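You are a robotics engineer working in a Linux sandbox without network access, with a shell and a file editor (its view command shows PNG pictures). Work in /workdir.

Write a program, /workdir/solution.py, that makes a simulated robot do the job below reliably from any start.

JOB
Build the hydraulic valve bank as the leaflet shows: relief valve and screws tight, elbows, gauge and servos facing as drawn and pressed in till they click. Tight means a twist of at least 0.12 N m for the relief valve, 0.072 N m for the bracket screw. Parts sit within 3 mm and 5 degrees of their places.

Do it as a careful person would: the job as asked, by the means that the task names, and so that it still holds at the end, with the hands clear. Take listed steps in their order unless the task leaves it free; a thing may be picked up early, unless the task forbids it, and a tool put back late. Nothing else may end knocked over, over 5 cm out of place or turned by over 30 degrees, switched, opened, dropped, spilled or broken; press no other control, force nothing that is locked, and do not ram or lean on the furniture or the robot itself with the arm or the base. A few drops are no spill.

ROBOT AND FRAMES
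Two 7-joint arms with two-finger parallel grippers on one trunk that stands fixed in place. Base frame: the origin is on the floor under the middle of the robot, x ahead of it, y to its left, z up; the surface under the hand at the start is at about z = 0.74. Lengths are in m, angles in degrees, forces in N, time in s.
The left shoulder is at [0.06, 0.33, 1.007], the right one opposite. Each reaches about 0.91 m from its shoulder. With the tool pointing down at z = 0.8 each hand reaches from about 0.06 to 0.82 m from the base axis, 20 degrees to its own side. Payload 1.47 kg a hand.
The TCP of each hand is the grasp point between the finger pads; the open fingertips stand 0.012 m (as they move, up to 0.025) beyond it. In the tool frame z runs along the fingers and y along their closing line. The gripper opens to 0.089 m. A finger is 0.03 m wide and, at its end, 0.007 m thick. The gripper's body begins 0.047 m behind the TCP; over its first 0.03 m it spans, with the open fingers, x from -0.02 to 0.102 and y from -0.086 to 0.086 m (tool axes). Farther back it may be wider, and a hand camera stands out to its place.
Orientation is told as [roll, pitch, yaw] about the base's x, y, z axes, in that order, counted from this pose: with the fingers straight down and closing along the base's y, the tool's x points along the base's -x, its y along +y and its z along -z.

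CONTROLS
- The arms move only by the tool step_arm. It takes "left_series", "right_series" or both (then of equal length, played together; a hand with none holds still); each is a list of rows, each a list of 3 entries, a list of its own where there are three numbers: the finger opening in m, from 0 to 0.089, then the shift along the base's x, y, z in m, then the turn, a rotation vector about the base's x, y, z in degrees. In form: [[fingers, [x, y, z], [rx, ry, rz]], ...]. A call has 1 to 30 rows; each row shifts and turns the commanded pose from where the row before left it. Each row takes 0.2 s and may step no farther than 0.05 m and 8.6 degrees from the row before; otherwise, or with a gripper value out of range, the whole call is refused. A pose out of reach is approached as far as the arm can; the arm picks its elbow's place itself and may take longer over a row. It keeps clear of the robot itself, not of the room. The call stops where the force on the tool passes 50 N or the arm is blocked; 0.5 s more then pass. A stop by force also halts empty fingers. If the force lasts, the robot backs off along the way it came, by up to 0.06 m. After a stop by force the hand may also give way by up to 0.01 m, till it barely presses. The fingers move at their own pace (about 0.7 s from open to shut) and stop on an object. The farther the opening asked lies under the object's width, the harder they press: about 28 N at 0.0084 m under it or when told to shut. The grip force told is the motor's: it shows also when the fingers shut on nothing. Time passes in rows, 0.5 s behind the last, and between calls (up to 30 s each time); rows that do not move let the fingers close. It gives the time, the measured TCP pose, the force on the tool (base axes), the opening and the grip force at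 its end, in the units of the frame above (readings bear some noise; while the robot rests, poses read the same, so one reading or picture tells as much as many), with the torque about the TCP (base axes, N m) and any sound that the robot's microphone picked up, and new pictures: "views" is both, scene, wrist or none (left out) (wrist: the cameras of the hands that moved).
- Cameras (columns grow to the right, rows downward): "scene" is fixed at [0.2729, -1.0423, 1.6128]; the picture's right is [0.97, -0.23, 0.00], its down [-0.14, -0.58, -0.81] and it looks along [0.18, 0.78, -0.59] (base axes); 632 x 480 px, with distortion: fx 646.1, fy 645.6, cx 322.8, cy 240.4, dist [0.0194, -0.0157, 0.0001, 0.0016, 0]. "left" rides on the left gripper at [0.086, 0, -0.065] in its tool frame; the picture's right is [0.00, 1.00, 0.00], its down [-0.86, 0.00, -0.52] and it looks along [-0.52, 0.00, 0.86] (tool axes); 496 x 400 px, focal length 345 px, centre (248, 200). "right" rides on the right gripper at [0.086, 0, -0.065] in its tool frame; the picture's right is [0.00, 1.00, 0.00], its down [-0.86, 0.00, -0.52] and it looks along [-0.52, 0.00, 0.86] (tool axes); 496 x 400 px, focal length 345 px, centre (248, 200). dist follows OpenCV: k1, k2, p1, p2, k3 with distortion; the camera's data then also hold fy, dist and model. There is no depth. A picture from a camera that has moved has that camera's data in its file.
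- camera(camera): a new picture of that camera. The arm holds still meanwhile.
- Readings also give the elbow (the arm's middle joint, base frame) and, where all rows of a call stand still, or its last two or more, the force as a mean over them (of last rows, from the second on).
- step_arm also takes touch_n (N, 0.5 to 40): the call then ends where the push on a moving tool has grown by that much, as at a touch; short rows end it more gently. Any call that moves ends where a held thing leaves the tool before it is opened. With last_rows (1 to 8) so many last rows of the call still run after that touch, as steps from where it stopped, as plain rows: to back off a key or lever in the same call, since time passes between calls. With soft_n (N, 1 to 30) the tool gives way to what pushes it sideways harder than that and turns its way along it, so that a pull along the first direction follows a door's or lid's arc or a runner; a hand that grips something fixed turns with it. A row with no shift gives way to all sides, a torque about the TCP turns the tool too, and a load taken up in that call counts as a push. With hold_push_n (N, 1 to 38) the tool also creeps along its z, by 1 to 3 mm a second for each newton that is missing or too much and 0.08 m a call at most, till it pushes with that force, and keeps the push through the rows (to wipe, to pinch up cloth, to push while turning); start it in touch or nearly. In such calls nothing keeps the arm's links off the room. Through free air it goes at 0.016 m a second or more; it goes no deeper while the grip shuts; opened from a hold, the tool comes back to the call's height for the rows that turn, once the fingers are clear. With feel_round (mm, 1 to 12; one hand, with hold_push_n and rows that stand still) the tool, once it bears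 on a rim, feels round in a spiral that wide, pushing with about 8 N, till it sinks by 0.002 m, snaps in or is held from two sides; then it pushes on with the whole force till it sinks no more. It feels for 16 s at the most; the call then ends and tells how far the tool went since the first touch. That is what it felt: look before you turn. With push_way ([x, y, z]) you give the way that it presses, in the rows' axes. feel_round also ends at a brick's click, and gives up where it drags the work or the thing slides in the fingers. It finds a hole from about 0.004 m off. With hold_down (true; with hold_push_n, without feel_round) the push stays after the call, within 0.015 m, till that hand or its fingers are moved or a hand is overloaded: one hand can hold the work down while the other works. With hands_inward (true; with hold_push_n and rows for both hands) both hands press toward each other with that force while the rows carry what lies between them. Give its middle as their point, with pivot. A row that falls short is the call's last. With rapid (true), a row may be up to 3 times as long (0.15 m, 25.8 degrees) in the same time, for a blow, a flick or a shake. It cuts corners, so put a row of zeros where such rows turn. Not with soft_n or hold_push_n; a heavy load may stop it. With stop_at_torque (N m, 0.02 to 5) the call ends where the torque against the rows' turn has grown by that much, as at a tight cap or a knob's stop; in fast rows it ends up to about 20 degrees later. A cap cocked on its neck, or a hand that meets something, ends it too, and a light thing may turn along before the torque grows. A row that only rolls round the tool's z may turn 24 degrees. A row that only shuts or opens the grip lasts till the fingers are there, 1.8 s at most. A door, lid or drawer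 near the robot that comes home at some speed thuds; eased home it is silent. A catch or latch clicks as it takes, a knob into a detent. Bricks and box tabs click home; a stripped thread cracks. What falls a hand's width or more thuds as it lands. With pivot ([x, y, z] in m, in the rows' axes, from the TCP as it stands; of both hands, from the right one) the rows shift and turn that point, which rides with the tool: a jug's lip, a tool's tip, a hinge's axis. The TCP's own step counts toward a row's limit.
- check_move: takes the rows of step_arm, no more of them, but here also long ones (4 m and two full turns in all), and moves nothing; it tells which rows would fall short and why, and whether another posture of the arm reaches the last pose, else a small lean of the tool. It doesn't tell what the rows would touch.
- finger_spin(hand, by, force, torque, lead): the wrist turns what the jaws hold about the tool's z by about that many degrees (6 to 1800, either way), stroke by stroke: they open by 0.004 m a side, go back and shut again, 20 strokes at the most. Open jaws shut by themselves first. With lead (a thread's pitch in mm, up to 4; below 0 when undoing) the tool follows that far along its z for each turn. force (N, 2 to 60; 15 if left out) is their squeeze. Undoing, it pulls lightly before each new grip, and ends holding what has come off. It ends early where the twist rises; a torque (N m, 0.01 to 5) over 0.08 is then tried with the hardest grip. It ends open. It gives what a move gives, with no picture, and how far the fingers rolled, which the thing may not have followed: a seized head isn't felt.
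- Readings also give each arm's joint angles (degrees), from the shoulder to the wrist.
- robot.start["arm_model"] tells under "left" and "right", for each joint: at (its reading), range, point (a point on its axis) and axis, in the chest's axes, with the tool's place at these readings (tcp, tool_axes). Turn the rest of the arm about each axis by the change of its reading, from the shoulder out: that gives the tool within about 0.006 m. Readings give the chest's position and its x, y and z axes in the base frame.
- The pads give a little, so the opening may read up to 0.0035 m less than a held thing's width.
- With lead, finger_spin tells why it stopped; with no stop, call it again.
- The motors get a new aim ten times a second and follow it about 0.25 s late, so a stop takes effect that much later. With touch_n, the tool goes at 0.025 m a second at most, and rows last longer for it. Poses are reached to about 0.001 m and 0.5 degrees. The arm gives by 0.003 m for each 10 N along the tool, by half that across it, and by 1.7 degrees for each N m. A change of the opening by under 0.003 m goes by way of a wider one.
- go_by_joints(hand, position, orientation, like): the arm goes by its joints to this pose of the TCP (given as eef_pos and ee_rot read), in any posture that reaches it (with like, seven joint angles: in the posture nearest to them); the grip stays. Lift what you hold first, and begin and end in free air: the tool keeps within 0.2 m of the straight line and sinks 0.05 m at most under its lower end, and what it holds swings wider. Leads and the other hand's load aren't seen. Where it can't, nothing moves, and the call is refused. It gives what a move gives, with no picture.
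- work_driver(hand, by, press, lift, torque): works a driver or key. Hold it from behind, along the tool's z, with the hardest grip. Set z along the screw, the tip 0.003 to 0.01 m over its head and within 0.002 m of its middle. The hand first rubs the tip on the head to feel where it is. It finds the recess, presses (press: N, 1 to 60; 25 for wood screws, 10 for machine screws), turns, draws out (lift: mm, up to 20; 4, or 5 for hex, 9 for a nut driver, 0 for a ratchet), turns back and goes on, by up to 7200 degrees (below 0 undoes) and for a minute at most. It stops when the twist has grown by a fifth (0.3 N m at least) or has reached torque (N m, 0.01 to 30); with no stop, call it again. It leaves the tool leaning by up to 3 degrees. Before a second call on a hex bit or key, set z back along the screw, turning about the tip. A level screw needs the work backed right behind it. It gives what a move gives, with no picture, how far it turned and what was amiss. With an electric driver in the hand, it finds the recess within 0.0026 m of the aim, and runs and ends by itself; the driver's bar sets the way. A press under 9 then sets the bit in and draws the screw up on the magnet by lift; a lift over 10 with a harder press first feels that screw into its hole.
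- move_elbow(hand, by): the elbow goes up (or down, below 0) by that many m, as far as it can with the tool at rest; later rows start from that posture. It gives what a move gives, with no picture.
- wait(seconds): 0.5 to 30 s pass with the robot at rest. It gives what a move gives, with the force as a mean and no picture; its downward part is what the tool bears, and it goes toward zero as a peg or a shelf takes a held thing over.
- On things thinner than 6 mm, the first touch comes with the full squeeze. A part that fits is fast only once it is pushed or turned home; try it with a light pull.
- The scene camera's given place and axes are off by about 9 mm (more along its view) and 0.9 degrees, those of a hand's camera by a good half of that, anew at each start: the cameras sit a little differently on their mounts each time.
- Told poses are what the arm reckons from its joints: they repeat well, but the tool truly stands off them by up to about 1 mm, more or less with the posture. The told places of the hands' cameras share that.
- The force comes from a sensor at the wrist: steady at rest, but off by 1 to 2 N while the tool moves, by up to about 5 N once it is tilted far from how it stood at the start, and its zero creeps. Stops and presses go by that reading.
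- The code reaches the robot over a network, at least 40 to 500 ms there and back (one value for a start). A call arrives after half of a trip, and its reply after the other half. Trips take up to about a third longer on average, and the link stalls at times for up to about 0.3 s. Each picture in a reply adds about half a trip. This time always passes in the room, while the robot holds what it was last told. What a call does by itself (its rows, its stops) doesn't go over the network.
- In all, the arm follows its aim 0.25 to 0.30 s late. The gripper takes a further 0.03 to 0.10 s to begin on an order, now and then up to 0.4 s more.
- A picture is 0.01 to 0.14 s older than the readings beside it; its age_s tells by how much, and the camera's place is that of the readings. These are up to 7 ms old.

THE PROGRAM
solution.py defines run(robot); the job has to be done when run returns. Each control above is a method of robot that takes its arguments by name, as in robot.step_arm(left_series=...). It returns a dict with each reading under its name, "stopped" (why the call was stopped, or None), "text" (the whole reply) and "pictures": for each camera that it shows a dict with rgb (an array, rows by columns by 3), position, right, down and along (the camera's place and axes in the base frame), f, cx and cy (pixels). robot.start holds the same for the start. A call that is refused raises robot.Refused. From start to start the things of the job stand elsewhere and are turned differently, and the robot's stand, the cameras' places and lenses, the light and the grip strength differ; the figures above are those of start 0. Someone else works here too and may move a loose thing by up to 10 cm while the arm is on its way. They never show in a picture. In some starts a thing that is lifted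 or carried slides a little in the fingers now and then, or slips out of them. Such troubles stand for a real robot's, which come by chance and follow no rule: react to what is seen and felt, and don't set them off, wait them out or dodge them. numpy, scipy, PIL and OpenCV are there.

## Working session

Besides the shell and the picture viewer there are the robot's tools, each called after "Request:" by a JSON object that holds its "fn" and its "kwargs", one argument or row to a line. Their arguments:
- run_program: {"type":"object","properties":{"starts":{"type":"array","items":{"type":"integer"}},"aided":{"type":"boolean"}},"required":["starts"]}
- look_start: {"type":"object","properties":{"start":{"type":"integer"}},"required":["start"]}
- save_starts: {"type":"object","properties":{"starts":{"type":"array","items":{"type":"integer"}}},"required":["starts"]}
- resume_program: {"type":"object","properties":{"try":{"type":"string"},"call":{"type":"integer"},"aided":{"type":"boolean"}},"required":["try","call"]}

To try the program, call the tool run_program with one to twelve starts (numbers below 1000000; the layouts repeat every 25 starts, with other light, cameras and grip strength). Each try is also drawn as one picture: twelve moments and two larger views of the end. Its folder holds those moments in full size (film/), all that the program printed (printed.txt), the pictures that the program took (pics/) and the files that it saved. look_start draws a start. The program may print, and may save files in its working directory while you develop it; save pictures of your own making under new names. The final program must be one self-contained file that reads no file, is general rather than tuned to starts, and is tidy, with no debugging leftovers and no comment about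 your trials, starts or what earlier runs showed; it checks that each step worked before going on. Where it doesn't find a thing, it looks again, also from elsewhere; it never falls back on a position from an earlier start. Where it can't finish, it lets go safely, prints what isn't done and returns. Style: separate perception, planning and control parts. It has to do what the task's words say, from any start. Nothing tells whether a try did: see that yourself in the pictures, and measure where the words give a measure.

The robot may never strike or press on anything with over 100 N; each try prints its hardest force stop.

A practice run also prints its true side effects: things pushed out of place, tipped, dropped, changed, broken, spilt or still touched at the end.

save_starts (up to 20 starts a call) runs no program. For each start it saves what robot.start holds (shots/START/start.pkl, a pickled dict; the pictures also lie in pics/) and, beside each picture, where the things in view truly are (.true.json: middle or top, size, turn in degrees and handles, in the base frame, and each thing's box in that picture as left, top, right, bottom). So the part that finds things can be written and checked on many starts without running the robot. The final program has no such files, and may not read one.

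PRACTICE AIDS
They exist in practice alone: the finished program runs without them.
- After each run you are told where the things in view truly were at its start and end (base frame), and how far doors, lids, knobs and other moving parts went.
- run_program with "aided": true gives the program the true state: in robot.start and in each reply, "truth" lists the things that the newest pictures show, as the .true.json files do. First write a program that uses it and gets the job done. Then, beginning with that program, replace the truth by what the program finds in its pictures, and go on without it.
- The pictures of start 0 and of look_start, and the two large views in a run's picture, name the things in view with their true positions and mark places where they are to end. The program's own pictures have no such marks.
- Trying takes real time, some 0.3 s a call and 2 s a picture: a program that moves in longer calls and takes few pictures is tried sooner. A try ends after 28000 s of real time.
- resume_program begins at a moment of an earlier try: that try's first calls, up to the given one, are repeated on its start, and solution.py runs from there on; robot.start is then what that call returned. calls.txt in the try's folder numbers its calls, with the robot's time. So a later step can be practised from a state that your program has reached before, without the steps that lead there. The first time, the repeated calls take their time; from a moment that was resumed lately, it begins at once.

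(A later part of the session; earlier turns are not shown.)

```bash
cd /workdir && cat src/e_planning.py
```

```text
# ======================================================================================
# Planning
# ======================================================================================

class Mishap(Exception):
    """A step did not work, and has to be tried anew."""


@dataclass(eq=False)
class Fitting:
    """How a kind of part is held and fitted. Lengths are in mm, heights count from its seat."""
    grips: tuple        # each: the middle between the pads, the closing axis, the width
    depth: float        # it begins to enter at this height,
    let_go: tuple       # and may be let go between these two
    last_grip: tuple = ()  # for pressing or tightening: axis, width, height of the fingertips
    swivels: bool = True   # it goes in facing any way
    twist: float = 0.0     # N m to tighten with,
    push: float = 0.0      # and how far the arm is sprung down meanwhile to keep the block from turning

    @property
    def clicks(self):
        return bool(self.last_grip) and not self.twist

    @property
    def turns(self):
        return np.arange(-180, 180, 15) if self.swivels else np.zeros(1)


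ELBOW_FITTING = Fitting((((0, -4.55, 11.7), Y, 20.9), ((0, -4.55, 14), Y, 20.9), ((0, 0, 12), X, 11.8)), 10, (0, 5),
                        (X, 11.8, 9))
FITTINGS = {
    RELIEF: Fitting((((0, 0, 14.5), Y, 22.4),), 8, (3.3, 4.8), (Y, 22.4, 8.5), twist=0.16, push=2.5),
    SPOOL: Fitting((((0, 0, 6), Y, 14.6),), 16, (0, 10)),
    COUPLING: Fitting((((0, 0, 9), Y, 14.8), ((0, 0, 12), Y, 14.8)), 5.7, (0, 2)),
    GAUGE: Fitting((((0, 0, 13), Y, 27.6),), 9, (4.5, 4.5), (Y, 27.6, 10)),
    RED_ELBOW: ELBOW_FITTING,
    BLUE_ELBOW: ELBOW_FITTING,
    PLATE: Fitting((((0, 0, 2), Y, 47.2), ((0, -0.4, 2), X, 55.2)), 4.5, (0, 0), swivels=False),
    SCREW: Fitting((((0, 0, 2), Y, 9),), 12, (5, 8), (Y, 9, 3), twist=0.085, push=0.4),
    SERVO: Fitting((((0, 0, 12.5), Y, 29.4), ((0, 0, 16), Y, 29.4), ((0, 0, 14), X, 14.7)), 8.2, (0, 3),
                   (Y, 29.4, 2.6), swivels=False)}
PLAY = 7 * MM
STEEPEST = 67
# Where a part may sit on the pads: across the finger, and how far behind its tip.
PAD_PLACES = ((0, 7), (0, 5), (0, 3.5), (8, 6), (-8, 6), (11, 4.5), (-11, 4.5), (-12.5, 4), (-13, 3), (-13.2, 2))


@dataclass(eq=False)
class Hold:
    """A way to hold a part: the tool's pose in the part's frame, and the width between the pads."""
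    tool: np.ndarray
    width: float
    cost: float = 0.0
    rough: bool = False


def hold_at(middle, axis, width, slant, across, behind):
    """The hold that comes at a part `slant` degrees off its top."""
    forward = turn(axis, slant) @ -Z
    rotation = np.transpose([np.cross(axis, forward), axis, forward])
    place = np.multiply(middle, MM) - rotation @ [across * MM, 0, finger_reach(width * MM) - behind * MM]
    return Hold(pose(rotation, place), width * MM, 8 / min(FINGER_HALF_WIDTH - abs(across), behind) + abs(across) / 15)


@functools.cache
def skin_of(kind):
    return kind.shape.skin(max(1.5 * MM, kind.shape.radius / 40))


@functools.cache
def holds_for(kind):
    """All the holds in which nothing but the pads meets a part."""
    holds, margin = [], max(0.5 * MM, kind.shape.radius / 50)
    slants = [0] + [s * a for a in (10, 20, 25, 30, 40, 50, 65, 90, 115, 130, 150) for s in (-1, 1)] + [180]
    for middle, axis, width in FITTINGS[kind].grips:
        hand = Shape(finger_solids(width * MM + 4 * margin) + HAND_BODY.solids[:1])
        for side, slant, place in itertools.product((1,) if kind.round else (1, -1), slants, PAD_PLACES):
            hold = hold_at(middle, side * axis, width, slant, *place)
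            points = apply(inverse(hold.tool), skin_of(kind))
            if hand.depth_inside(points[abs(points[:, 1]) > hold.width / 2 + 1.5 * margin]).max(initial=-1) < -margin:
                holds.append(hold)
    return holds


def rough_holds(thing):
    """Holds at any heading, on whatever stands out of a part as it lies. They only serve to get it out of a tight spot."""
    holds, points = [], apply(thing.pose, skin_of(thing.kind)) - thing.middle
    for yaw, tilt in itertools.product(range(0, 360, 15), (0, -20, 20)):
        rotation = turn(Z, yaw) @ turn(Y, tilt) @ TOOL_DOWN
        x, y, z = (points @ rotation).T
        for across, depth in itertools.product(np.array([0, -8, 8, -13, 13]) * MM, np.array([5, 7, 9, 12, 16]) * MM):
            covered = (abs(x - across) < 14 * MM) & (z < z.min() + depth - MM)
            if covered.sum() > 8:
                low, high = y[covered].min(), y[covered].max()
                one, other = (np.c_[x, z][covered & (abs(y - face) < 0.7 * MM)] for face in (low, high))
                skew, width = norm(one[:, None] - other).min() / (high - low + MM), np.ceil((high - low) / (2 * MM)) * 2 * MM
                if skew < 0.4 and 4 * MM < width < 0.07:
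                    place = thing.middle + rotation @ [across, (low + high) / 2, z.min() + depth - finger_reach(width)]
                    cost = 10 * skew + 20 * MM / depth + (abs(across) + abs(one[:, 0].mean() + other[:, 0].mean())) / (8 * MM)
                    holds.append(Hold(inverse(thing.pose) @ pose(rotation, place), width, cost, rough=True))
    return holds


@functools.cache
def hand_points(width):
    """Points on the fingers as they open from a width, and points on the rest of the hand."""
    solids = finger_solids(width + PLAY)
    fingers = np.vstack([Shape(solids[0:2] + solids[4:6]).skin(4 * MM), Shape(finger_solids(width)[::4]).skin(4 * MM)])
    return fingers, np.vstack([Shape(solids[2:4] + solids[6:8]).skin(10 * MM), HAND_BODY.skin(12 * MM)])


def turned_about(kind, where):
    """The poses in which a part takes up the same room."""
    if not kind.round:
        return where[None]
    level = heading(where[2, :3]) if abs(where[2, 2]) < 0.98 else 0
    return where @ pose(turn(Z, level + np.arange(0, 360, 15)))


class Chain:
    """Kinematics of one arm. Joint angles are in degrees, one posture to a row."""

    STIFFNESS = np.array([0, 0, 1.0, 0, 0.15, 0, 0])

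    def __init__(self, start, side):
        model = start["arm_model"][side]
        chest = pose(np.transpose(start["chest axes"]), start["chest position"])
        self.at = np.array(model["at"])
        self.low, self.high = np.transpose(model["range"]) + np.array([[8, 8, 8, 36, 8, 8, 8], [-8] * 7])
        self.points = apply(chest, model["point"])
        self.axes = np.array(model["axis"]) @ chest[:3, :3].T
        self.tool = chest @ pose(np.transpose(model["tool_axes"]), model["tcp"])
        self.shoulder = self.points[1]

    def forward(self, joints):
        """The tool's poses, and a point on each joint and its axis."""
        link = np.tile(np.eye(4), (len(joints), 1, 1))
        points, axes = [], []
        for i, (point, axis) in enumerate(zip(self.points, self.axes)):
            points.append(apply(link, point))
            axes.append(link[:, :3, :3] @ axis)
            rotation = turn(axis, joints[:, i] - self.at[i])
            link = link @ pose(rotation, point - rotation @ point)
        return link @ self.tool, np.stack(points, 1), np.stack(axes, 1)

    def forearm(self, joints):
        """Middles of balls that cover the arm from the elbow to the wrist."""
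        _, points, axes = self.forward(joints)
        along = points[:, 3, None] + np.linspace(0, 1, 8)[:, None] * (points[:, 5] - points[:, 3])[:, None]
        return np.concatenate([along, points[:, 5, None] + [[-0.035], [0.035]] * axes[:, 5, None]], 1)

    def strain(self, joints):
        """How far postures are from an easy one: elbow up, wrist straight, no joint near its end."""
        room = np.minimum(joints - self.low, self.high - joints)
        return (self.STIFFNESS * np.radians(joints) ** 2).sum(-1) + 1.5 * (np.clip(1 - room / 25, 0, 1) ** 2).sum(-1)

    def follow(self, goals, joints, rounds=16, spin=False):
        """Postures near `joints` that reach the goals, and which of them do. With `spin` the last joint may wrap round."""
        joints = np.array(joints, float)
        for i in range(rounds + 1):
            tool, points, axes = self.forward(joints)
            twist = rotvec(goals[..., :3, :3] @ np.swapaxes(tool[:, :3, :3], 1, 2))
            error = np.hstack([goals[..., :3, 3] - tool[:, :3, 3], 0.2 * twist])
            if i == rounds:
                return joints, (norm(error) < MM) & (abs(joints[:, 6]) <= self.high[6])
            motion = np.concatenate([np.cross(axes, tool[:, None, :3, 3] - points), 0.2 * axes], 2)
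            jacobian = np.swapaxes(motion, 1, 2)
            inverse_jacobian = motion @ np.linalg.inv(jacobian @ motion + 1e-4 * np.eye(6))
            crowding = np.clip(1 - (joints - self.low) / 25, 0, 1) - np.clip(1 - (self.high - joints) / 25, 0, 1)
            ease = (crowding - self.STIFFNESS * np.radians(joints)) * 0.3 * (spin and i < rounds - 5)
            step = ease + (inverse_jacobian @ (error[..., None] - jacobian @ ease[..., None]))[..., 0]
            joints += np.degrees(step * np.minimum(1, 0.6 / np.maximum(abs(step[:, :6]).max(1, keepdims=True), 1e-9)))
            joints[:, :6] = np.clip(joints[:, :6], self.low[:6], self.high[:6])
            joints[:, 6] = wrap(joints[:, 6]) if spin else joints[:, 6]

    def postures(self, goals):
        """Several postures for each goal, and their strain; it is endless for those that fall short."""
        wrists = ((0, 60), (0, -30), (80, 60), (-80, 60), (150, 40), (-150, 40))
        seeds = np.tile([[0.0, 20, 0, 90, roll, bend, 0] for roll, bend in wrists], (len(goals), 1))
        goals = goals.repeat(len(wrists), 0)
        seeds[:, 0] = heading(apply(goals, -0.25 * Z) - self.shoulder)
        tool, _, axes = self.forward(seeds)
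        off = np.swapaxes(tool[:, :3, :3], 1, 2) @ goals[:, :3, :3]
        roll = np.arctan2(off[:, 1, 0] - off[:, 0, 1], off[:, 0, 0] + off[:, 1, 1])
        seeds[:, 6] = np.degrees(roll) * np.sign((axes[:, 6] * tool[:, :3, 2]).sum(1))
        joints, reached = self.follow(goals, seeds, 20, spin=True)
        return joints.reshape(-1, len(wrists), 7), np.where(reached, self.strain(joints), np.inf).reshape(-1, len(wrists))


class Obstacles:
    """The heights over the bench, widened by several margins."""

    MARGINS = (1, 3, 6, 9, 14)
    TIGHTNESS = np.array([np.inf, 2.5, 0.7, 0])
    LINK_RADIUS = 48

    def __init__(self, heights):
        cv2.circle(heights, np.int32(plan_cells(np.zeros(3), MM)).tolist(), 140, 1.2, -1)
        self.for_links = cv2.dilate(heights, np.ones((2 * self.LINK_RADIUS - 9,) * 2))
        layers = []
        for step in np.diff((0,) + self.MARGINS):
            layers.append(cv2.dilate(layers[-1] if layers else heights, cv2.getStructuringElement(cv2.MORPH_ELLIPSE, (2 * step + 1,) * 2)))
        self.for_fingers, self.for_body = np.dstack(layers[:3]), np.dstack(layers[2:])

    @staticmethod
    def room(layers, points, above):
        """How many of the margins each set of points keeps."""
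        return (points[..., 2:] - above > lookup(layers, plan_cells(points, MM))).all(-2).sum(-1)

    def tightness(self, tools, width, above=0.0):
        """What it costs to have the hand at these poses; it is endless where the hand doesn't fit."""
        fingers, body = map(np.float32, hand_points(width))
        rooms = np.zeros(len(tools), int)
        tips = box((-15.7, 15.7), (-width / 2 / MM - 9, width / 2 / MM + 9), (0, finger_reach(width) / MM), DARK).corners
        hopeful = np.flatnonzero(apply(tools, tips)[..., 2].min(1) > TABLE)
        for batch in np.array_split(hopeful, 1 + len(hopeful) // 200):
            rooms[batch] = self.room(self.for_fingers, apply(np.float32(tools[batch]), fingers), 0.8 * MM + above)
            batch = batch[rooms[batch] > 0]
            rooms[batch] = np.minimum(rooms[batch], self.room(self.for_body, apply(np.float32(tools[batch]), body), 4 * MM + above))
        return self.TIGHTNESS[rooms]

    def clear_of(self, balls):
        return (balls[..., 2] - self.LINK_RADIUS * MM > lookup(self.for_links, plan_cells(balls, MM))).all(-1)

    def in_sight(self, eyes, point):
        """Which eyes have a point in plain view."""
        line = point + np.linspace(0.25, 1, 30)[:, None] * (eyes - point)[:, None]
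        return self.room(self.for_fingers, line, 0) > 0


@dataclass(eq=False)
class Stance:
    """A pose of the tool, and a posture of one arm that reaches it."""
    side: str
    tool: np.ndarray
    joints: np.ndarray


def camera_at(eye, bearing, pitch):
    """The tool's pose with its camera at `eye`, looking `pitch` degrees off straight down toward a bearing."""
    rotation = turn(Z, bearing + 180) @ turn(Y, CAMERA_PITCH + pitch) @ TOOL_DOWN
    return pose(rotation, eye - rotation @ CAMERA_PLACE)


def survey_poses(chain, again=0):
    """Poses from which one hand's camera sees its half of the bench; each time `again` they are a little different."""
    own = np.sign(chain.shoulder[1])
    shift = turn(Z, 135 * again) @ X * 0.04 * bool(again)
    spots = [(0.48, 0.35, 1.12, 0), (0.48, 0.08, 1.12, 0), (0.70, 0.08, 1.12, 0), (0.70, 0.35, 1.12, 0), (0.70, 0.62, 1.12, 0),
             (0.52, 0.16, 1.28, 25), (0.50, 0.52, 1.28, 25), (0.22, 0.73, 1.12, 0), (0.40, 0.62, 1.15, 0)]
    eyes = np.array(spots)[:, :3] * [1, own, 1] + shift
    return camera_at(eyes, heading(eyes - chain.shoulder), np.array(spots)[:, 3])


class Planner:
    """Chooses hands, holds and ways for the bench as it stands, without the thing that is being moved.

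    The more `setbacks` there have been, the more chance has a say, so that a step that failed is tried in another way.
    """

    def __init__(self, bench, chains, moved=None, setbacks=0):
        self.bench, self.chains = bench, chains
        self.chance = functools.partial(np.random.default_rng(setbacks).uniform, 0, min(setbacks, 6))
        self.obstacles = Obstacles(bench.heights(moved))

    def reach(self, side, tools):
        """The strain of reaching each pose with the forearm clear, and the posture for it."""
        chain = self.chains[side]
        alike = np.round(np.c_[tools[:, :3, [0, 2]].reshape(-1, 6) * 20, tools[:, :3, 3] * 60])
        _, first, group = np.unique(alike, axis=0, return_index=True, return_inverse=True)
        joints, strain = chain.postures(tools[first])
        forearm = chain.forearm(joints.reshape(-1, 7))
        cramped = 30 * np.clip(0.26 - norm(forearm[:, -1, :2]), 0, None)
        strain += np.where(self.obstacles.clear_of(forearm), cramped, np.inf).reshape(strain.shape) + self.chance((len(first), 1))
        return strain.min(1)[group], joints[np.arange(len(first)), strain.argmin(1)][group]

    def stance(self, side, tool):
        strain, joints = self.reach(side, tool[None])
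        if np.isinf(strain[0]):
            raise Mishap("a pose is out of reach")
        return Stance(side, tool, joints[0])

    def costs(self, places, holds, sides, rises=(0,), wanted=True):
        """For each hand, what it costs to hold a part in each of some places in each way; and how high it can be let go."""
        tools = places[:, None] @ np.array([hold.tool for hold in holds])
        widths = np.array([hold.width for hold in holds])
        slant = angle_between(tools[..., :3, 2], -Z)
        open_ = (slant < STEEPEST) & (abs(tools[..., 2, 1]) < 0.72) & wanted
        costs, heights = np.full(slant.shape, np.inf), np.zeros(slant.shape)
        for width, rise in itertools.product(np.unique(widths), rises):
            chosen = open_ & (widths == width) & np.isinf(costs)
            heights[chosen] = rise
            costs[chosen] = self.obstacles.tightness(shifted(tools[chosen], rise * Z), width) + (rise - rises[0]) / (3 * MM)
        costs += 2 * (slant / 60) ** 2 + 6 * tools[..., 2, 1] ** 2
        by_side, fits = {side: costs.copy() for side in sides}, np.isfinite(costs)
        for side in sides if fits.any() else ():
            by_side[side][fits] += self.reach(side, tools[fits])[0]
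        return by_side, heights

    def seat_costs(self, seat, holds, sides):
        """As `costs`, for each of the turns that a part may have in its seat."""
        fitting = FITTINGS[seat.kind]
        (low, high), askew = fitting.let_go, fitting.clicks * fitting.turns[:, None]
        places = self.bench.seat_pose(seat) @ pose(turn(Z, fitting.turns))
        costs, rises = self.costs(places, holds, sides, np.linspace(low, high, 1 + int((high - low) / 1.3)) * MM)
        costs = {side: costs[side] + np.where(askew, 5 + abs(askew) / 90, 0) for side in sides}
        return costs, np.where(askew, high * MM, rises)  # a part that faces the wrong way must not click yet

    def free_spots(self, near):
        """Places on the bench with room to put a part down, the handiest first."""
        taken = self.obstacles.for_fingers[::2, ::2, 0] > TABLE + MM
        room = cv2.distanceTransform(np.uint8(~taken) & filled(self.bench.outline), cv2.DIST_L2, 5) * PLAN_CELL
        worth = np.where(room > 0.03, np.minimum(room, 0.06) * 8 - norm(PLAN - near[:2]) - 1.5 * np.clip(PLAN[..., 0] - 0.6, 0, 1), -9)
        for _ in range(10):
            if worth.max() > -9:
                spot = PLAN[np.unravel_index(worth.argmax(), worth.shape)]
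                worth[norm(PLAN - spot) < 0.09] = -9
                yield np.r_[spot, 0]

    def halfway(self, thing, seat, holds, taking):
        """Where to put a part down so that it can be fitted from there: the cost, hand, hold and pose.

        `taking` tells for each hand what it costs to have the part in each of `holds`.
        """
        kind, later = thing.kind, holds_for(thing.kind)
        fitting = {side: costs.min(0) for side, costs in self.seat_costs(seat, later, self.chains)[0].items()}
        fittable, easiest = np.isfinite(np.min(list(fitting.values()), 0)), np.min(list(taking.values()), 0)
        takable = np.isfinite(easiest) & (easiest <= np.sort(easiest)[:10 if holds[0].rough else 120].max())
        rests = [thing.pose[2, :3]] if holds[0].rough else [(1, 0, 0) if up[0] and kind.round else up for up in kind.rests[:3]]
        if thing.pose[2, 2] < -0.7:
            rests += [(1, 0, -0.5), (0, 1, -0.5)]  # let go like this, it tips onto its side
        best, good = (np.inf,), 0
        for spot in self.free_spots((thing.middle + self.bench.block.middle) / 2):
            places = shifted(resting(kind, rests, 30, kind.floors[-1]), spot)
            turns = np.array([turned_about(kind, where) for where in places])
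            shape = turns.shape[:2] + (-1,)
            puts, drops = self.costs(turns.reshape(-1, 4, 4), holds, taking, np.array([0, 1.5, 3, 6, 12]) * MM, takable)
            takes = self.costs(turns.reshape(-1, 4, 4), later, self.chains, wanted=fittable)[0]
            onward = np.min([(takes[side] + fitting[side]).reshape(shape).min((1, 2)) for side in takes], 0)
            onward = np.minimum(onward, 40 + 30 * np.clip(-places[:, 2, 2], 0, 1))
            for side in taking:
                costs = (puts[side] + taking[side] + drops / (2 * MM)).reshape(shape) + onward[:, None, None]
                place, variant, hold = least = np.unravel_index(costs.argmin(), costs.shape)
                where = shifted(turns[place, variant], drops.reshape(shape)[least] * Z)
                best = min(best, (costs.min(), side, hold, where), key=lambda choice: choice[0])
            good += best[0] < 40 or holds[0].rough
            if good == 3:
                break
        return best

    def grasp(self, thing, seat, handy):
        """How to pick a part up: the stance and the hold. The hand that is `handy` is preferred."""
        for holds in (holds_for(thing.kind), None):
            places = turned_about(thing.kind, thing.pose) if holds else thing.pose[None]
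            holds = holds or rough_holds(thing)
            taking = self.costs(places, holds, self.chains)[0] if holds else {}
            for side in taking:
                taking[side] += [hold.cost + 0.5 * (side != handy) for hold in holds]
                taking[side] += 3 * (thing.kind is GAUGE) * abs(places[:, None, :3, 0] @ thing.pose[:3, 0])
            least = {side: costs.min(0) for side, costs in taking.items()}
            if np.isinf(list(least.values())).all():
                continue
            choices = [(np.inf,)]
            if not holds[0].rough:
                for side, costs in self.seat_costs(seat, holds, self.chains)[0].items():
                    totals = least[side] + costs.min(0)
                    choices.append((totals.min() + 3, side, totals.argmin()))
            if min(choices)[0] > 16:
                choices.append(self.halfway(thing, seat, holds, least)[:3])
            self.note = min(choices) #DBG
            if np.isfinite(min(choices)[0]):
                _, side, hold = min(choices)
                tool = places[taking[side][:, hold].argmin()] @ holds[hold].tool
                return self.stance(side, tool), replace(holds[hold], tool=inverse(thing.pose) @ tool)
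        raise Mishap(f"there is no way to take hold of the {thing.kind.name}")

    def seating(self, side, seat, hold):
        """For a held part, its turn in the seat and the height at which to let it go; None if it can't get there."""
        costs, rises = self.seat_costs(seat, [hold], [side])
        best = costs[side].argmin()
        return (FITTINGS[seat.kind].turns[best], rises[best, 0]) if np.isfinite(costs[side].min()) and not hold.rough else None

    def laying(self, side, thing, seat, hold):
        """The pose on the bench for a held part."""
        best = self.halfway(thing, seat, [hold], {side: np.zeros(1)})
        if np.isinf(best[0]):
            raise Mishap(f"there is no room to put the {thing.kind.name} down")
        return best[3]

    def last_grip(self, thing, angle, handy):
        """How to work a part from straight above: the stance, the hold, and as much of a turn by `angle` as there is room for."""
        axis, width, tips = FITTINGS[thing.kind].last_grip
        holds = [hold_at((0, 0, tips + 1), side * axis, width, 0, 0, 1) for side in (1, -1)]
        tools = (turned_about(thing.kind, thing.pose)[:, None] @ np.array([hold.tool for hold in holds])).reshape(-1, 4, 4)
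        sweep, choices = np.linspace(0, angle, 13), []
        tightness = np.array([self.obstacles.tightness(tools @ pose(turn(Z, -part)), width * MM, -0.5 * MM) for part in sweep])
        for side, chain in self.chains.items():
            strain, joints = self.reach(side, tools)
            rolls = joints[:, 6] + np.outer(sweep, chain.forward(joints)[2][:, 6, 2])
            free = np.logical_and.accumulate(np.isfinite(tightness) & (abs(rolls) < chain.high[6]))
            costs = np.where(free[1], strain + np.where(free, tightness, 15).mean(0) + 0.5 * (side != handy), np.inf)
            best = costs.argmin()
            choices.append((costs[best], side, Stance(side, tools[best], joints[best]), sweep[free[:, best].sum() - 1]))
        cost, _, stance, room = min(choices)
        if np.isinf(cost):
            raise Mishap(f"the {thing.kind.name} can't be reached from above")
        return stance, Hold(inverse(thing.pose) @ stance.tool, width * MM), room

    def hover(self, stance, width, offsets):
        """The stance at the first of some offsets (mm back along the fingers, mm up) that is free and within reach."""
        chain = self.chains[stance.side]
        tools = shifted(stance.tool, np.array(offsets) @ [-stance.tool[:3, 2], Z] * MM)
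        joints, reached = chain.follow(tools, np.tile(stance.joints, (len(tools), 1)))
        free = reached & np.isfinite(self.obstacles.tightness(tools, width)) & self.obstacles.clear_of(chain.forearm(joints))
        if not free.any():
            raise Mishap("there is no room over the place")
        return Stance(stance.side, tools[free.argmax()], joints[free.argmax()])

    def viewpoint(self, point, distance, now, earlier=()):
        """A stance from which to see a point, from another side than the earlier views. `now` has each free arm's posture."""
        bearings, pitches = np.meshgrid(np.arange(0, 360, 30), (-CAMERA_PITCH, -15, 0, 25))
        ways = turn(Z, bearings.ravel()) @ turn(Y, -pitches.ravel()) @ -Z
        eyes = np.vstack([point - ways * distance, point - ways * (distance + 0.07)])
        tools = camera_at(eyes, np.tile(bearings.ravel(), 2), np.tile(pitches.ravel(), 2))
        costs = self.obstacles.tightness(tools, 60 * MM, 10 * MM) + 20 * (norm(eyes - point) - distance)
        costs += 8 * ~self.obstacles.in_sight(eyes, point) + angle_between(eyes - point, Z) / 60
        for view in earlier:
            costs += np.clip(40 - angle_between(eyes - point, view.eye - point), 0, 40) / 6
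        choices = []
        for order, (side, posture) in enumerate(now.items()):
            strain, joints = self.reach(side, tools)
            totals = costs + strain + abs(joints - posture).max(1) / 120 + 3 * order
            choices.append((totals.min(), Stance(side, tools[totals.argmin()], joints[totals.argmin()])))
        cost, stance = min(choices, key=lambda choice: choice[0])
        if np.isinf(cost):
            raise Mishap("a place can't be looked at")
        return stance

    def route(self, start, goal, width, load, lowest):
        """The lowest free way from one stance to another, at least `lowest` over the bench: a pose to rise to, and postures to pass.

        `load` has points on the held part, in the tool's frame.
        """
        chain = self.chains[start.side]
        ends, postures = np.array([start.tool, goal.tool]), np.array([start.joints, goal.joints])
        inward = unit((chain.shoulder - ends[:, :3, 3]) * [1, 1, 0])

        def is_clear(joints, margin):
            tools = chain.forward(joints)[0]
            return (self.obstacles.tightness(tools, width, margin).max() < 3 - margin / (3 * MM)
                    and self.obstacles.clear_of(chain.forearm(joints)).all()
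                    and self.obstacles.room(self.obstacles.for_body, apply(tools, load), margin).min() > 0)

        levels = np.array([0, 0.09, 0.12, 0.16, 0.21, 0.27, 0.33, 0.4])
        for level, drawn_in in itertools.product(TABLE + levels[levels >= lowest], (0, 0.4, -0.4)):
            rises = np.clip(level - ends[:, 2, 3], 0, None)[:, None]
            joints, reached = chain.follow(shifted(ends, rises * (Z + drawn_in * inward)), postures)
            path = np.linspace(*joints, 3 + int(abs(joints[1] - joints[0]) @ [0.7, 0.7, 0.5, 0.5, 0.25, 0.25, 0.12]))
            slanting = (rises[:, 0] > 0) & (~reached | bool(drawn_in))
            if is_clear(path, 8 * MM) and all(is_clear(slant[1:], 0) for slant in np.linspace(postures, joints, 8, axis=1)[slanting]):
                return chain.forward(joints)[0][0], self.legs(chain, path)
        raise Mishap("no way is clear for the arm")

    def legs(self, chain, path):
        """Postures on a path between which the tool keeps near the straight line."""
        places = chain.forward(path)[0][:, :3, 3]
        bulge = norm(places - np.linspace(places[0], places[-1], len(path))).max()
        if len(path) < 5 or (bulge < 0.08 and places[:, 2].min() > places[[0, -1], 2].min() - 0.02):
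            return [path[-1]]
        return self.legs(chain, path[:len(path) // 2 + 1]) + self.legs(chain, path[len(path) // 2:])


def leaning_side(servo):
    """A servo that lies on its side goes in with the hand leaning toward one end of the block: +1 or -1."""
    return np.round(servo.pose[2, 0])


def next_seat(bench):
    """The seat to fill next. The servos' are taken from such an end that the hand always leans over an empty one."""
    seats = [seat for seat in SEATS if seat not in bench.fitted]
    if seats[0].kind is not SERVO:
        return seats[0]
    taken = sum(seat.place[0] for seat in bench.fitted if seat.kind is SERVO)
    way = -taken or sum(leaning_side(thing) for thing in bench.loose if thing.kind is SERVO)
    return min(seats, key=lambda seat: way * seat.place[0])


def parts_for(seat, bench):
    """The loose parts that would do for a seat, the best first."""
    way = -np.sign(sum(other.place[0] for other in [seat, *bench.fitted] if other.kind is SERVO))
    return sorted((thing for thing in bench.loose if thing.kind is seat.kind), key=lambda thing: (
        thing.failures, way * leaning_side(thing), norm(thing.middle - bench.seat_pose(seat)[:3, 3])))
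```

```bash
cd /workdir && head -c 29000 src/f_control.py
```

```text
# ======================================================================================
# Control
# ======================================================================================

LOOKING_WIDTH = 60 * MM
RETREAT = 45 * MM
MOST_STEPS = 40
PROBES = [0 * X, *turn(Z, np.arange(0, 720, 120) + [0, 0, 0, 60, 60, 60]) @ X * 1.4 * MM, *turn(Z, np.arange(0, 1080, 108)) @ X * 2.6 * MM]


class NoWay(Mishap):
    """The robot does not go the way that was planned."""


class Slip(Mishap):
    """The held part has left the fingers."""


class Arm:
    """One arm with its gripper and its camera."""

    def __init__(self, robot, side):
        self.robot, self.side = robot, side
        self.chain, self.camera = Chain(robot.start, side), Camera()
        self.held = None  # the part between the fingers, with its pose in the tool's frame
        self.hold = None
        self.clicked = False  # the last thing heard was a part going home
        self.note(robot.start)
        self.opening = min(self.gap, 0.089)

    @property
    def stance(self):
        return Stance(self.side, self.tool, self.joints)

    def note(self, reply, may_stop=False):
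        """Takes in a reply's readings, and tells whether the call was stopped."""
        rotation = Rotation.from_euler("xyz", reply[f"{self.side}_ee_rot"], degrees=True).as_matrix()
        self.tool = pose(rotation @ TOOL_DOWN, reply[f"{self.side}_eef_pos"])
        self.joints, self.gap = np.array(reply[f"{self.side}_joint angles"]), reply[f"{self.side}_finger_gap"]
        self.push, self.stopped = reply[f"{self.side}_force"][2], reply.get("stopped") or ""
        self.listen(reply)
        if self.held and self.gap < 2 * MM:
            self.held = None
            raise Slip("the part has slipped out of the fingers")
        if self.stopped and not may_stop:
            raise Mishap(self.stopped)
        return bool(self.stopped)

    def listen(self, reply):
        for sound in re.findall(r"\b(snap|click|pop)\b", reply.get("text", "").partition("heard")[2]):
            self.clicked = sound != "pop"

    def steps(self, shift, twist, count, **options):
        """Shifts and turns the tool in equal rows, and tells whether it was stopped on the way."""
        row = [float(self.opening), np.divide(shift, count).tolist(), np.divide(twist, count).tolist()]
        return any(self.note(self.robot.step_arm(**{f"{self.side}_series": [row] * min(30, left)}, **options), bool(options))
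                   for left in range(count, 0, -30))

    def move(self, goal, stride=0.025, **options):
        """Goes straight to a pose."""
        shift, twist = goal[:3, 3] - self.tool[:3, 3], np.degrees(rotvec(goal[:3, :3] @ self.tool[:3, :3].T))
        return self.steps(shift, twist, int(max(norm(shift) / stride, norm(twist) / 6)) + 1, **options)

    def rise(self, height, stride=0.015, **options):
        return self.move(shifted(self.tool, height * Z), stride, **options)

    def swing(self, joints, splits=4):
        """Goes by the joints to a posture; in shorter legs, where the robot finds no way at once."""
        tool = self.chain.forward(joints[None])[0][0]
        angles = Rotation.from_matrix(tool[:3, :3] @ TOOL_DOWN).as_euler("xyz", degrees=True)
        try:
            self.note(self.robot.go_by_joints(hand=self.side, position=tool[:3, 3].tolist(), orientation=angles.tolist(),
                                              like=joints.tolist()))
        except self.robot.Refused:
            if not splits:
                raise NoWay("there is no free way for the arm") from None
            self.swing((self.joints + joints) / 2, splits - 1)
            self.swing(joints, splits - 1)

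    def set_fingers(self, opening):
        if abs(opening - self.opening) > MM:
            self.opening = opening
            self.steps((0, 0, 0), (0, 0, 0), 1)

    def picture(self):
        reply = self.robot.camera(camera=self.side)
        self.listen(reply)
        return View(self.camera, reply["pictures"][self.side], self.tool, self.gap)

    def look(self):
        """A view without the held part, whose pose in the fingers is checked first."""
        view = self.picture().develop()
        if not self.held:
            return view
        self.held.pose = find_held(self.held, view)
        return view.behind(self.held.kind.shape, self.tool @ self.held.pose)

    def calibrate(self):
        views = []
        for opening in (0.02, 0.05, 0.089):
            self.set_fingers(opening)
            views.append(self.picture())
        self.camera.calibrate(views)

    def take(self, part, hold):
        """Comes down on a part from over it and shuts the fingers on it."""
        goal = part.pose @ hold.tool
        if self.move(shifted(goal, 16 * MM * Z), 5 * MM, touch_n=6) or (
                self.move(goal, 2 * MM, touch_n=4) and self.tool[2, 3] > goal[2, 3] + 2 * MM):
            raise Mishap(f"the fingers met something on the way to the {part.kind.name}")
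        if not self.stopped and norm(goal[:3, 3] - self.tool[:3, 3]) > 0.6 * MM:
            self.move(goal, touch_n=4)
        short = apply(inverse(self.tool), goal[:3, 3]) * [1, 0, 1]
        self.set_fingers(0)
        if self.gap < 2 * MM or (not hold.rough and not -4 * MM < self.gap - hold.width < 2 * MM):
            self.set_fingers(hold.width + PLAY)
            raise Mishap(f"the fingers did not shut squarely on the {part.kind.name}")
        return Thing(part.kind, shifted(inverse(hold.tool), short))

    def let_go(self, width):
        self.held = None
        self.set_fingers(width + PLAY)
        self.rise(RETREAT)

    def roll(self, angle, step=20, **options):
        """Turns the hand about its own axis, counter-clockwise as seen from above."""
        return self.steps((0, 0, 0), -angle * self.tool[:3, 2], int(abs(angle) / step) + 1, **options)

    def touch_down(self, force):
        self.rise(-18 * MM, MM, touch_n=force)

    def pull(self, height):
        """Lifts the gripped part a little, and tells whether its seat holds it fast."""
        before = self.push
        self.rise(height)
        return self.push < min(before, 0) - 1.8

    def swivel(self, angle):
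        """Draws a part a little way out of its seat, and turns it there."""
        for _ in range(10):
            if not (self.pull(3.5 * MM) or self.clicked):
                return self.roll(angle, 6)
            self.touch_down(6)
        raise Mishap("the part can't be turned in its seat")

    def press_in(self):
        """Presses a part home. If no click is heard, a light pull tells whether it is fast."""
        self.touch_down(14)
        if not self.clicked:
            self.clicked = self.pull(1.5 * MM)
            self.touch_down(20)

    def stroke(self, start, width, angle, push, step, twist):
        """Grips, turns and goes back open to the pose `start`. Tells whether the turn met a twist."""
        self.set_fingers(0)
        self.rise(-push)
        roll = self.joints[6]
        self.roll(angle, step, stop_at_torque=twist)
        met = "torque grew" in self.stopped and self.gap > width / 2
        self.set_fingers(width + PLAY)
        self.roll(np.copysign(self.joints[6] - roll, -angle))
        self.move(start)
        return met

    def screw_in(self, width, angle, fitting):
        """Runs a part down its thread and tightens it slowly. Tells whether it has come tight."""
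        if fitting.last_grip[2] < 5:  # the fingertips work just over what the part is screwed onto
            self.set_fingers(width + PLAY)
            self.touch_down(3)
            self.rise(1.1 * MM)
        stroke = functools.partial(self.stroke, self.tool, width)
        return (any(stroke(angle, fitting.push * MM, 20, fitting.twist / 2) for _ in range(int(3000 / abs(angle))))
                and any(stroke(max(angle, -90), fitting.push * MM, 3, fitting.twist) for _ in range(4)))


class Job:
    """Fills the seats one by one. One arm works at a time; the other waits at its side of the bench."""

    def __init__(self, robot):
        self.robot = robot
        self.arms = {side: Arm(robot, side) for side in ("left", "right")}
        self.arm = self.arms["right"]
        self.bench = Workbench()
        self.surveys = self.setbacks = 0
        self.placed = None     # the part that stands in the seat in hand
        self.fast = False      # it has clicked or come tight
        self.last_seen = None  # where a part was when it went missing

    def planner(self, moved=None):
        return Planner(self.bench, {side: arm.chain for side, arm in self.arms.items()}, moved, self.setbacks)

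    # Getting about

    def travel(self, goal, width):
        """Takes an arm to a stance over whatever is in the way. It arrives with its fingers open for a width."""
        if goal.side != self.arm.side:
            self.park()
            self.arm = self.arms[goal.side]
        arm, planner = self.arm, self.planner()
        load = apply(arm.held.pose, arm.held.kind.shape.corners) if arm.held else np.zeros((1, 3))
        for lowest in (0, 0.16, 0.27):
            with contextlib.suppress(NoWay):
                via, postures = planner.route(arm.stance, goal, width, load, lowest)
                if norm(via[:3, 3] - arm.tool[:3, 3]) > 2 * MM:
                    arm.move(via)
                arm.set_fingers(0 if arm.held else width + PLAY)
                for joints in postures:
                    arm.swing(joints)
                if norm(goal.tool[:3, 3] - arm.tool[:3, 3]) > 8 * MM:
                    arm.move(goal.tool)
                return
        raise Mishap("there is no free way for the arm")

    def park(self):
        self.travel(self.planner().stance(self.arm.side, survey_poses(self.arm.chain)[-1]), LOOKING_WIDTH)

    # Looking

    def survey(self):
        """Looks the whole bench over with both cameras."""
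        views, planner = [], self.planner()
        for side in sorted(self.arms, key=lambda name: name != self.arm.side):
            own = []
            for tool in survey_poses(self.arms[side].chain, self.surveys):
                with contextlib.suppress(Mishap):
                    self.travel(planner.stance(side, tool), 0.089 - PLAY)
                    if not (own or self.surveys):
                        self.arm.calibrate()
                    own.append(self.arm.picture())
            if not self.surveys:
                self.arm.camera.learn_bench(own)
            views += [view.develop() for view in own]
        self.surveys += 1
        self.bench.survey(views)

    def inspect(self, point, distance=0.15, earlier=()):
        """Two views of a place from different sides, counting an earlier one."""
        views = list(earlier)
        while len(views) < 2:
            arms = [self.arm] + [arm for arm in self.arms.values() if arm is not self.arm and not (views or self.arm.held)]
            self.travel(self.planner().viewpoint(point, distance, {arm.side: arm.joints for arm in arms}, views), LOOKING_WIDTH)
            views.append(self.arm.look())
        return views

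    def examine(self, part):
        """Finds out from close by how a part lies."""
        views = self.inspect(part.middle, 0.13 + part.kind.shape.radius)
        self.bench.loose.remove(part)
        self.last_seen = part.middle
        for found in self.bench.search(part.kind, views):
            found.sure, found.failures = norm(found.middle - part.middle) < 0.04, part.failures

    def look_for(self, kind):
        """Looks for a missing part round where it was last seen, or else all over the bench."""
        if self.last_seen is None:
            self.survey()
        else:
            point, self.last_seen = np.r_[self.last_seen[:2], TABLE], None
            self.bench.search(kind, self.inspect(point, 0.3))

    def follow_block(self, views):
        if not self.bench.follow_block(views):
            raise Mishap("the block is not where it was")

    def look_for_block(self):
        """Finds the block after it has moved. The part that stands in its seat has gone along."""
        before = self.bench.block.pose
        self.bench.block.failures += 1
        self.arm.rise(max(0, TABLE + 0.16 - self.arm.tool[2, 3]))
        if not self.bench.find_block(self.inspect(self.bench.block.middle, 0.24 + 0.04 * (self.bench.block.failures % 4))):
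            raise Mishap("the block is not to be seen")
        if self.placed:
            self.placed.pose = self.bench.block.pose @ inverse(before) @ self.placed.pose

    # Handling

    def pick(self, part, seat):
        planner = self.planner(part)
        stance, hold = planner.grasp(part, seat, self.arm.side)
        self.travel(planner.hover(stance, hold.width, ((45, 30), (25, 35), (0, 45), (0, 30))), hold.width)
        arm, views = self.arm, [self.arm.look()]
        found = follow(part, self.bench.before_block(views), FLAT)
        part.failures, part.sure = part.failures + 1, False
        if found.merit < LEAST_MERIT:
            raise Mishap(f"the {part.kind.name} is not where it was")
        part.pose = found.pose
        try:
            arm.held, arm.hold = arm.take(part, hold), hold
            self.bench.loose.remove(part)
        finally:
            self.last_seen = part.middle
            arm.rise(RETREAT, 0.01)
        arm.look()

    def deliver(self, seat):
        """Takes the held part to its seat or, if it can't get there in this hold, to a better place on the bench."""
        arm = self.arm
        hold = replace(arm.hold, tool=inverse(arm.held.pose))
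        seating = arm.held.failures < 2 and self.planner().seating(arm.side, seat, hold)
        if seating:
            self.insert(seat, *seating)
        else:
            self.lay_down(seat)

    def lay_down(self, seat):
        arm, planner = self.arm, self.planner()
        part = Thing(arm.held.kind, arm.tool @ arm.held.pose)
        part.pose = planner.laying(arm.side, part, seat, replace(arm.hold, tool=inverse(arm.held.pose)))
        goal = part.pose @ inverse(arm.held.pose)
        self.travel(planner.hover(planner.stance(arm.side, goal), arm.hold.width, ((0, 35), (0, 20))), arm.hold.width)
        if not arm.move(shifted(goal, 6 * MM * Z), 5 * MM, touch_n=4):
            arm.move(shifted(goal, -3 * MM * Z), 1.5 * MM, touch_n=2.5)
        self.bench.loose.append(part)
        arm.let_go(arm.hold.width)

    def insert(self, seat, angle, rise):
        """Lowers the held part into its seat by sight and by feel, and lets it go at the height `rise` or where it stops."""
        arm, fitting, planner = self.arm, FITTINGS[seat.kind], self.planner()

        def aim(height):
            return shifted(self.bench.seat_pose(seat) @ pose(turn(Z, angle)), height * Z) @ inverse(arm.held.pose)

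        def height():
            return (arm.tool - aim(0))[2, 3]

        def enters(shift):
            arm.move(shifted(aim(max(height(), fitting.depth * MM) + 2 * MM * shift.any()), shift), touch_n=4)
            for _ in range(2):
                arm.rise(rise - MM - height(), 1.5 * MM, touch_n=3)
                if height() < (fitting.depth + fitting.let_go[1]) / 2 * MM:
                    return True
            return False

        offsets = [(0, fitting.depth + above - rise / MM) for above in (35, 25, 15)]
        self.travel(planner.hover(planner.stance(arm.side, aim(rise)), arm.hold.width, offsets), arm.hold.width)
        arm.clicked = False
        try:
            for above in (10, 4, 2):
                self.follow_block([arm.look()])
                arm.move(aim((fitting.depth + above) * MM), 4 * MM, touch_n=4)
            if not any(enters(shift) for shift in PROBES if height() < (fitting.depth + 4) * MM):
                arm.held.failures += 1
                raise Mishap(f"the {seat.name} did not go in")
        except Mishap:
            arm.rise(25 * MM)
            raise
        self.placed = Thing(seat.kind, arm.tool @ arm.held.pose)
        self.bench.loose.append(self.placed)
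        arm.let_go(arm.hold.width)
        self.fast = fitting.clicks and arm.clicked

    def find_placed(self, seat, views):
        """Finds the part in its seat anew. Returns how far it has to be turned, or None if it isn't seen there."""
        self.follow_block([view.behind(seat.kind.shape, self.placed.pose) for view in views])
        found = faced(find_seated(seat.kind, self.bench.seat_pose(seat), self.bench.before_block(views)), views)
        if not found or found.merit < LEAST_MERIT:
            return None
        self.placed.pose = pose(pointed(found.pose[:3, :3]), found.pose[:3, 3])
        return wrap(heading(self.bench.block.pose[:3, 0]) - heading(found.pose[:3, 0]))

    def height(self, seat):
        return (self.placed.pose - self.bench.seat_pose(seat))[2, 3]

    def check(self, seat):
        """Looks at the part in its seat, and works on it if it isn't finished."""
        fitting, views = FITTINGS[seat.kind], [self.arm.look()]
        steep = angle_between(views[0].eye - self.placed.middle, Z) < 55 and views[0].sees(self.placed.middle)
        angle = self.find_placed(seat, views) if steep else None
        if angle is None:
            views = self.inspect(self.placed.middle, earlier=views if steep else ())
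            angle = self.find_placed(seat, views)
        if angle is None:
            self.bench.loose.remove(self.placed)
            self.last_seen, self.placed = self.placed.middle, None
            self.bench.search(seat.kind, views)
            raise Mishap(f"the {seat.name} is not in its seat")
        height = self.height(seat) / MM
        home = (self.fast and height < 3.5) or (height < 2 and not fitting.last_grip)
        if home and not (fitting.clicks and abs(angle) > (3.5 if fitting.swivels else 90)):
            self.bench.loose.remove(self.placed)
            self.bench.fit(seat)
            self.placed = None
        elif fitting.last_grip and height < fitting.depth and (fitting.swivels or abs(angle) < 90):
            self.fast = home
            self.fasten(seat, -200 if fitting.twist else angle * fitting.swivels)
        else:
            self.placed.sure, self.placed = True, None
            raise Mishap(f"the {seat.name} sits askew")

    def fasten(self, seat, angle):
        """Takes the part in its seat from straight above, to turn it by an angle and press it in, or to screw it tight."""
        fitting, planner = FITTINGS[seat.kind], self.planner(self.placed)

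        def target():
            return Thing(seat.kind, shifted(self.placed.pose, -self.height(seat) * Z * fitting.swivels))

        stance, hold, room = planner.last_grip(target(), angle, self.arm.side)
        self.travel(planner.hover(stance, hold.width, ((0, 45), (0, 35), (0, 25))), hold.width)
        arm, needed = self.arm, self.find_placed(seat, [self.arm.look()])
        if needed is None:
            raise Mishap(f"the {seat.name} can't be made out")
        if seat.kind.round:
            hold.tool = pose(self.placed.pose[:3, :3].T @ stance.tool[:3, :3], hold.tool[:3, 3])
        arm.clicked, self.fast, tight = self.fast, False, False
        try:
            arm.take(target(), hold)
            if fitting.twist:
                tight = arm.screw_in(hold.width, room, fitting)
            else:
                if fitting.swivels and abs(needed) > 1.5:
                    arm.swivel(room + wrap(needed - angle))
                if room == angle:
                    arm.press_in()
        finally:
            arm.let_go(hold.width)
            self.fast = tight if fitting.twist else arm.clicked

    # The job

    def step(self, seat):
        """Does the next thing that a seat needs, by what is known now."""
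        parts = parts_for(seat, self.bench)
        if not self.bench.block.sure:
            self.look_for_block()
        elif self.arm.held:
            self.deliver(seat)
        elif self.placed:
            self.check(seat)
        elif not parts:
            self.look_for(seat.kind)
        elif not parts[0].sure:
            self.examine(parts[0])
        else:
            self.pick(parts[0], seat)

    def fill(self, seat):
        """Works on a seat till it is finished, and tells whether it is."""
        self.setbacks = 0
        for _ in range(MOST_STEPS):
            try:
                self.step(seat)
            except Mishap as mishap:
                print(f"{seat.name}: {mishap}")
                self.setbacks += 1
                if isinstance(mishap, Slip):
                    self.last_seen = self.arm.tool[:3, 3]
            if seat in self.bench.fitted:
                return True
        return False

    def build(self):
        for self.arm in self.arms.values():
            self.park()
        while not self.bench.block and self.surveys < 3:
            self.survey()
        while self.bench.block and len(self.bench.fitted) < len(SEATS) and self.fill(next_seat(self.bench)):
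            pass

    def leave(self):
        """Puts down what is held, takes the hand away and tells what is left undone."""
        with contextlib.suppress(Mishap):
            if self.arm.held:
                self.lay_down(next_seat(self.bench))
            self.park()
        undone = [seat.name for seat in SEATS if seat not in self.bench.fitted]
        print("Not done: " + ", ".join(undone) if undone else "The valve bank is built.")


def run(robot):
    job = Job(robot)
    try:
        job.build()
    finally:
        job.leave()
```

```bash
cd /workdir && tail -c +29001 src/f_control.py
```

```text
(no output)
```

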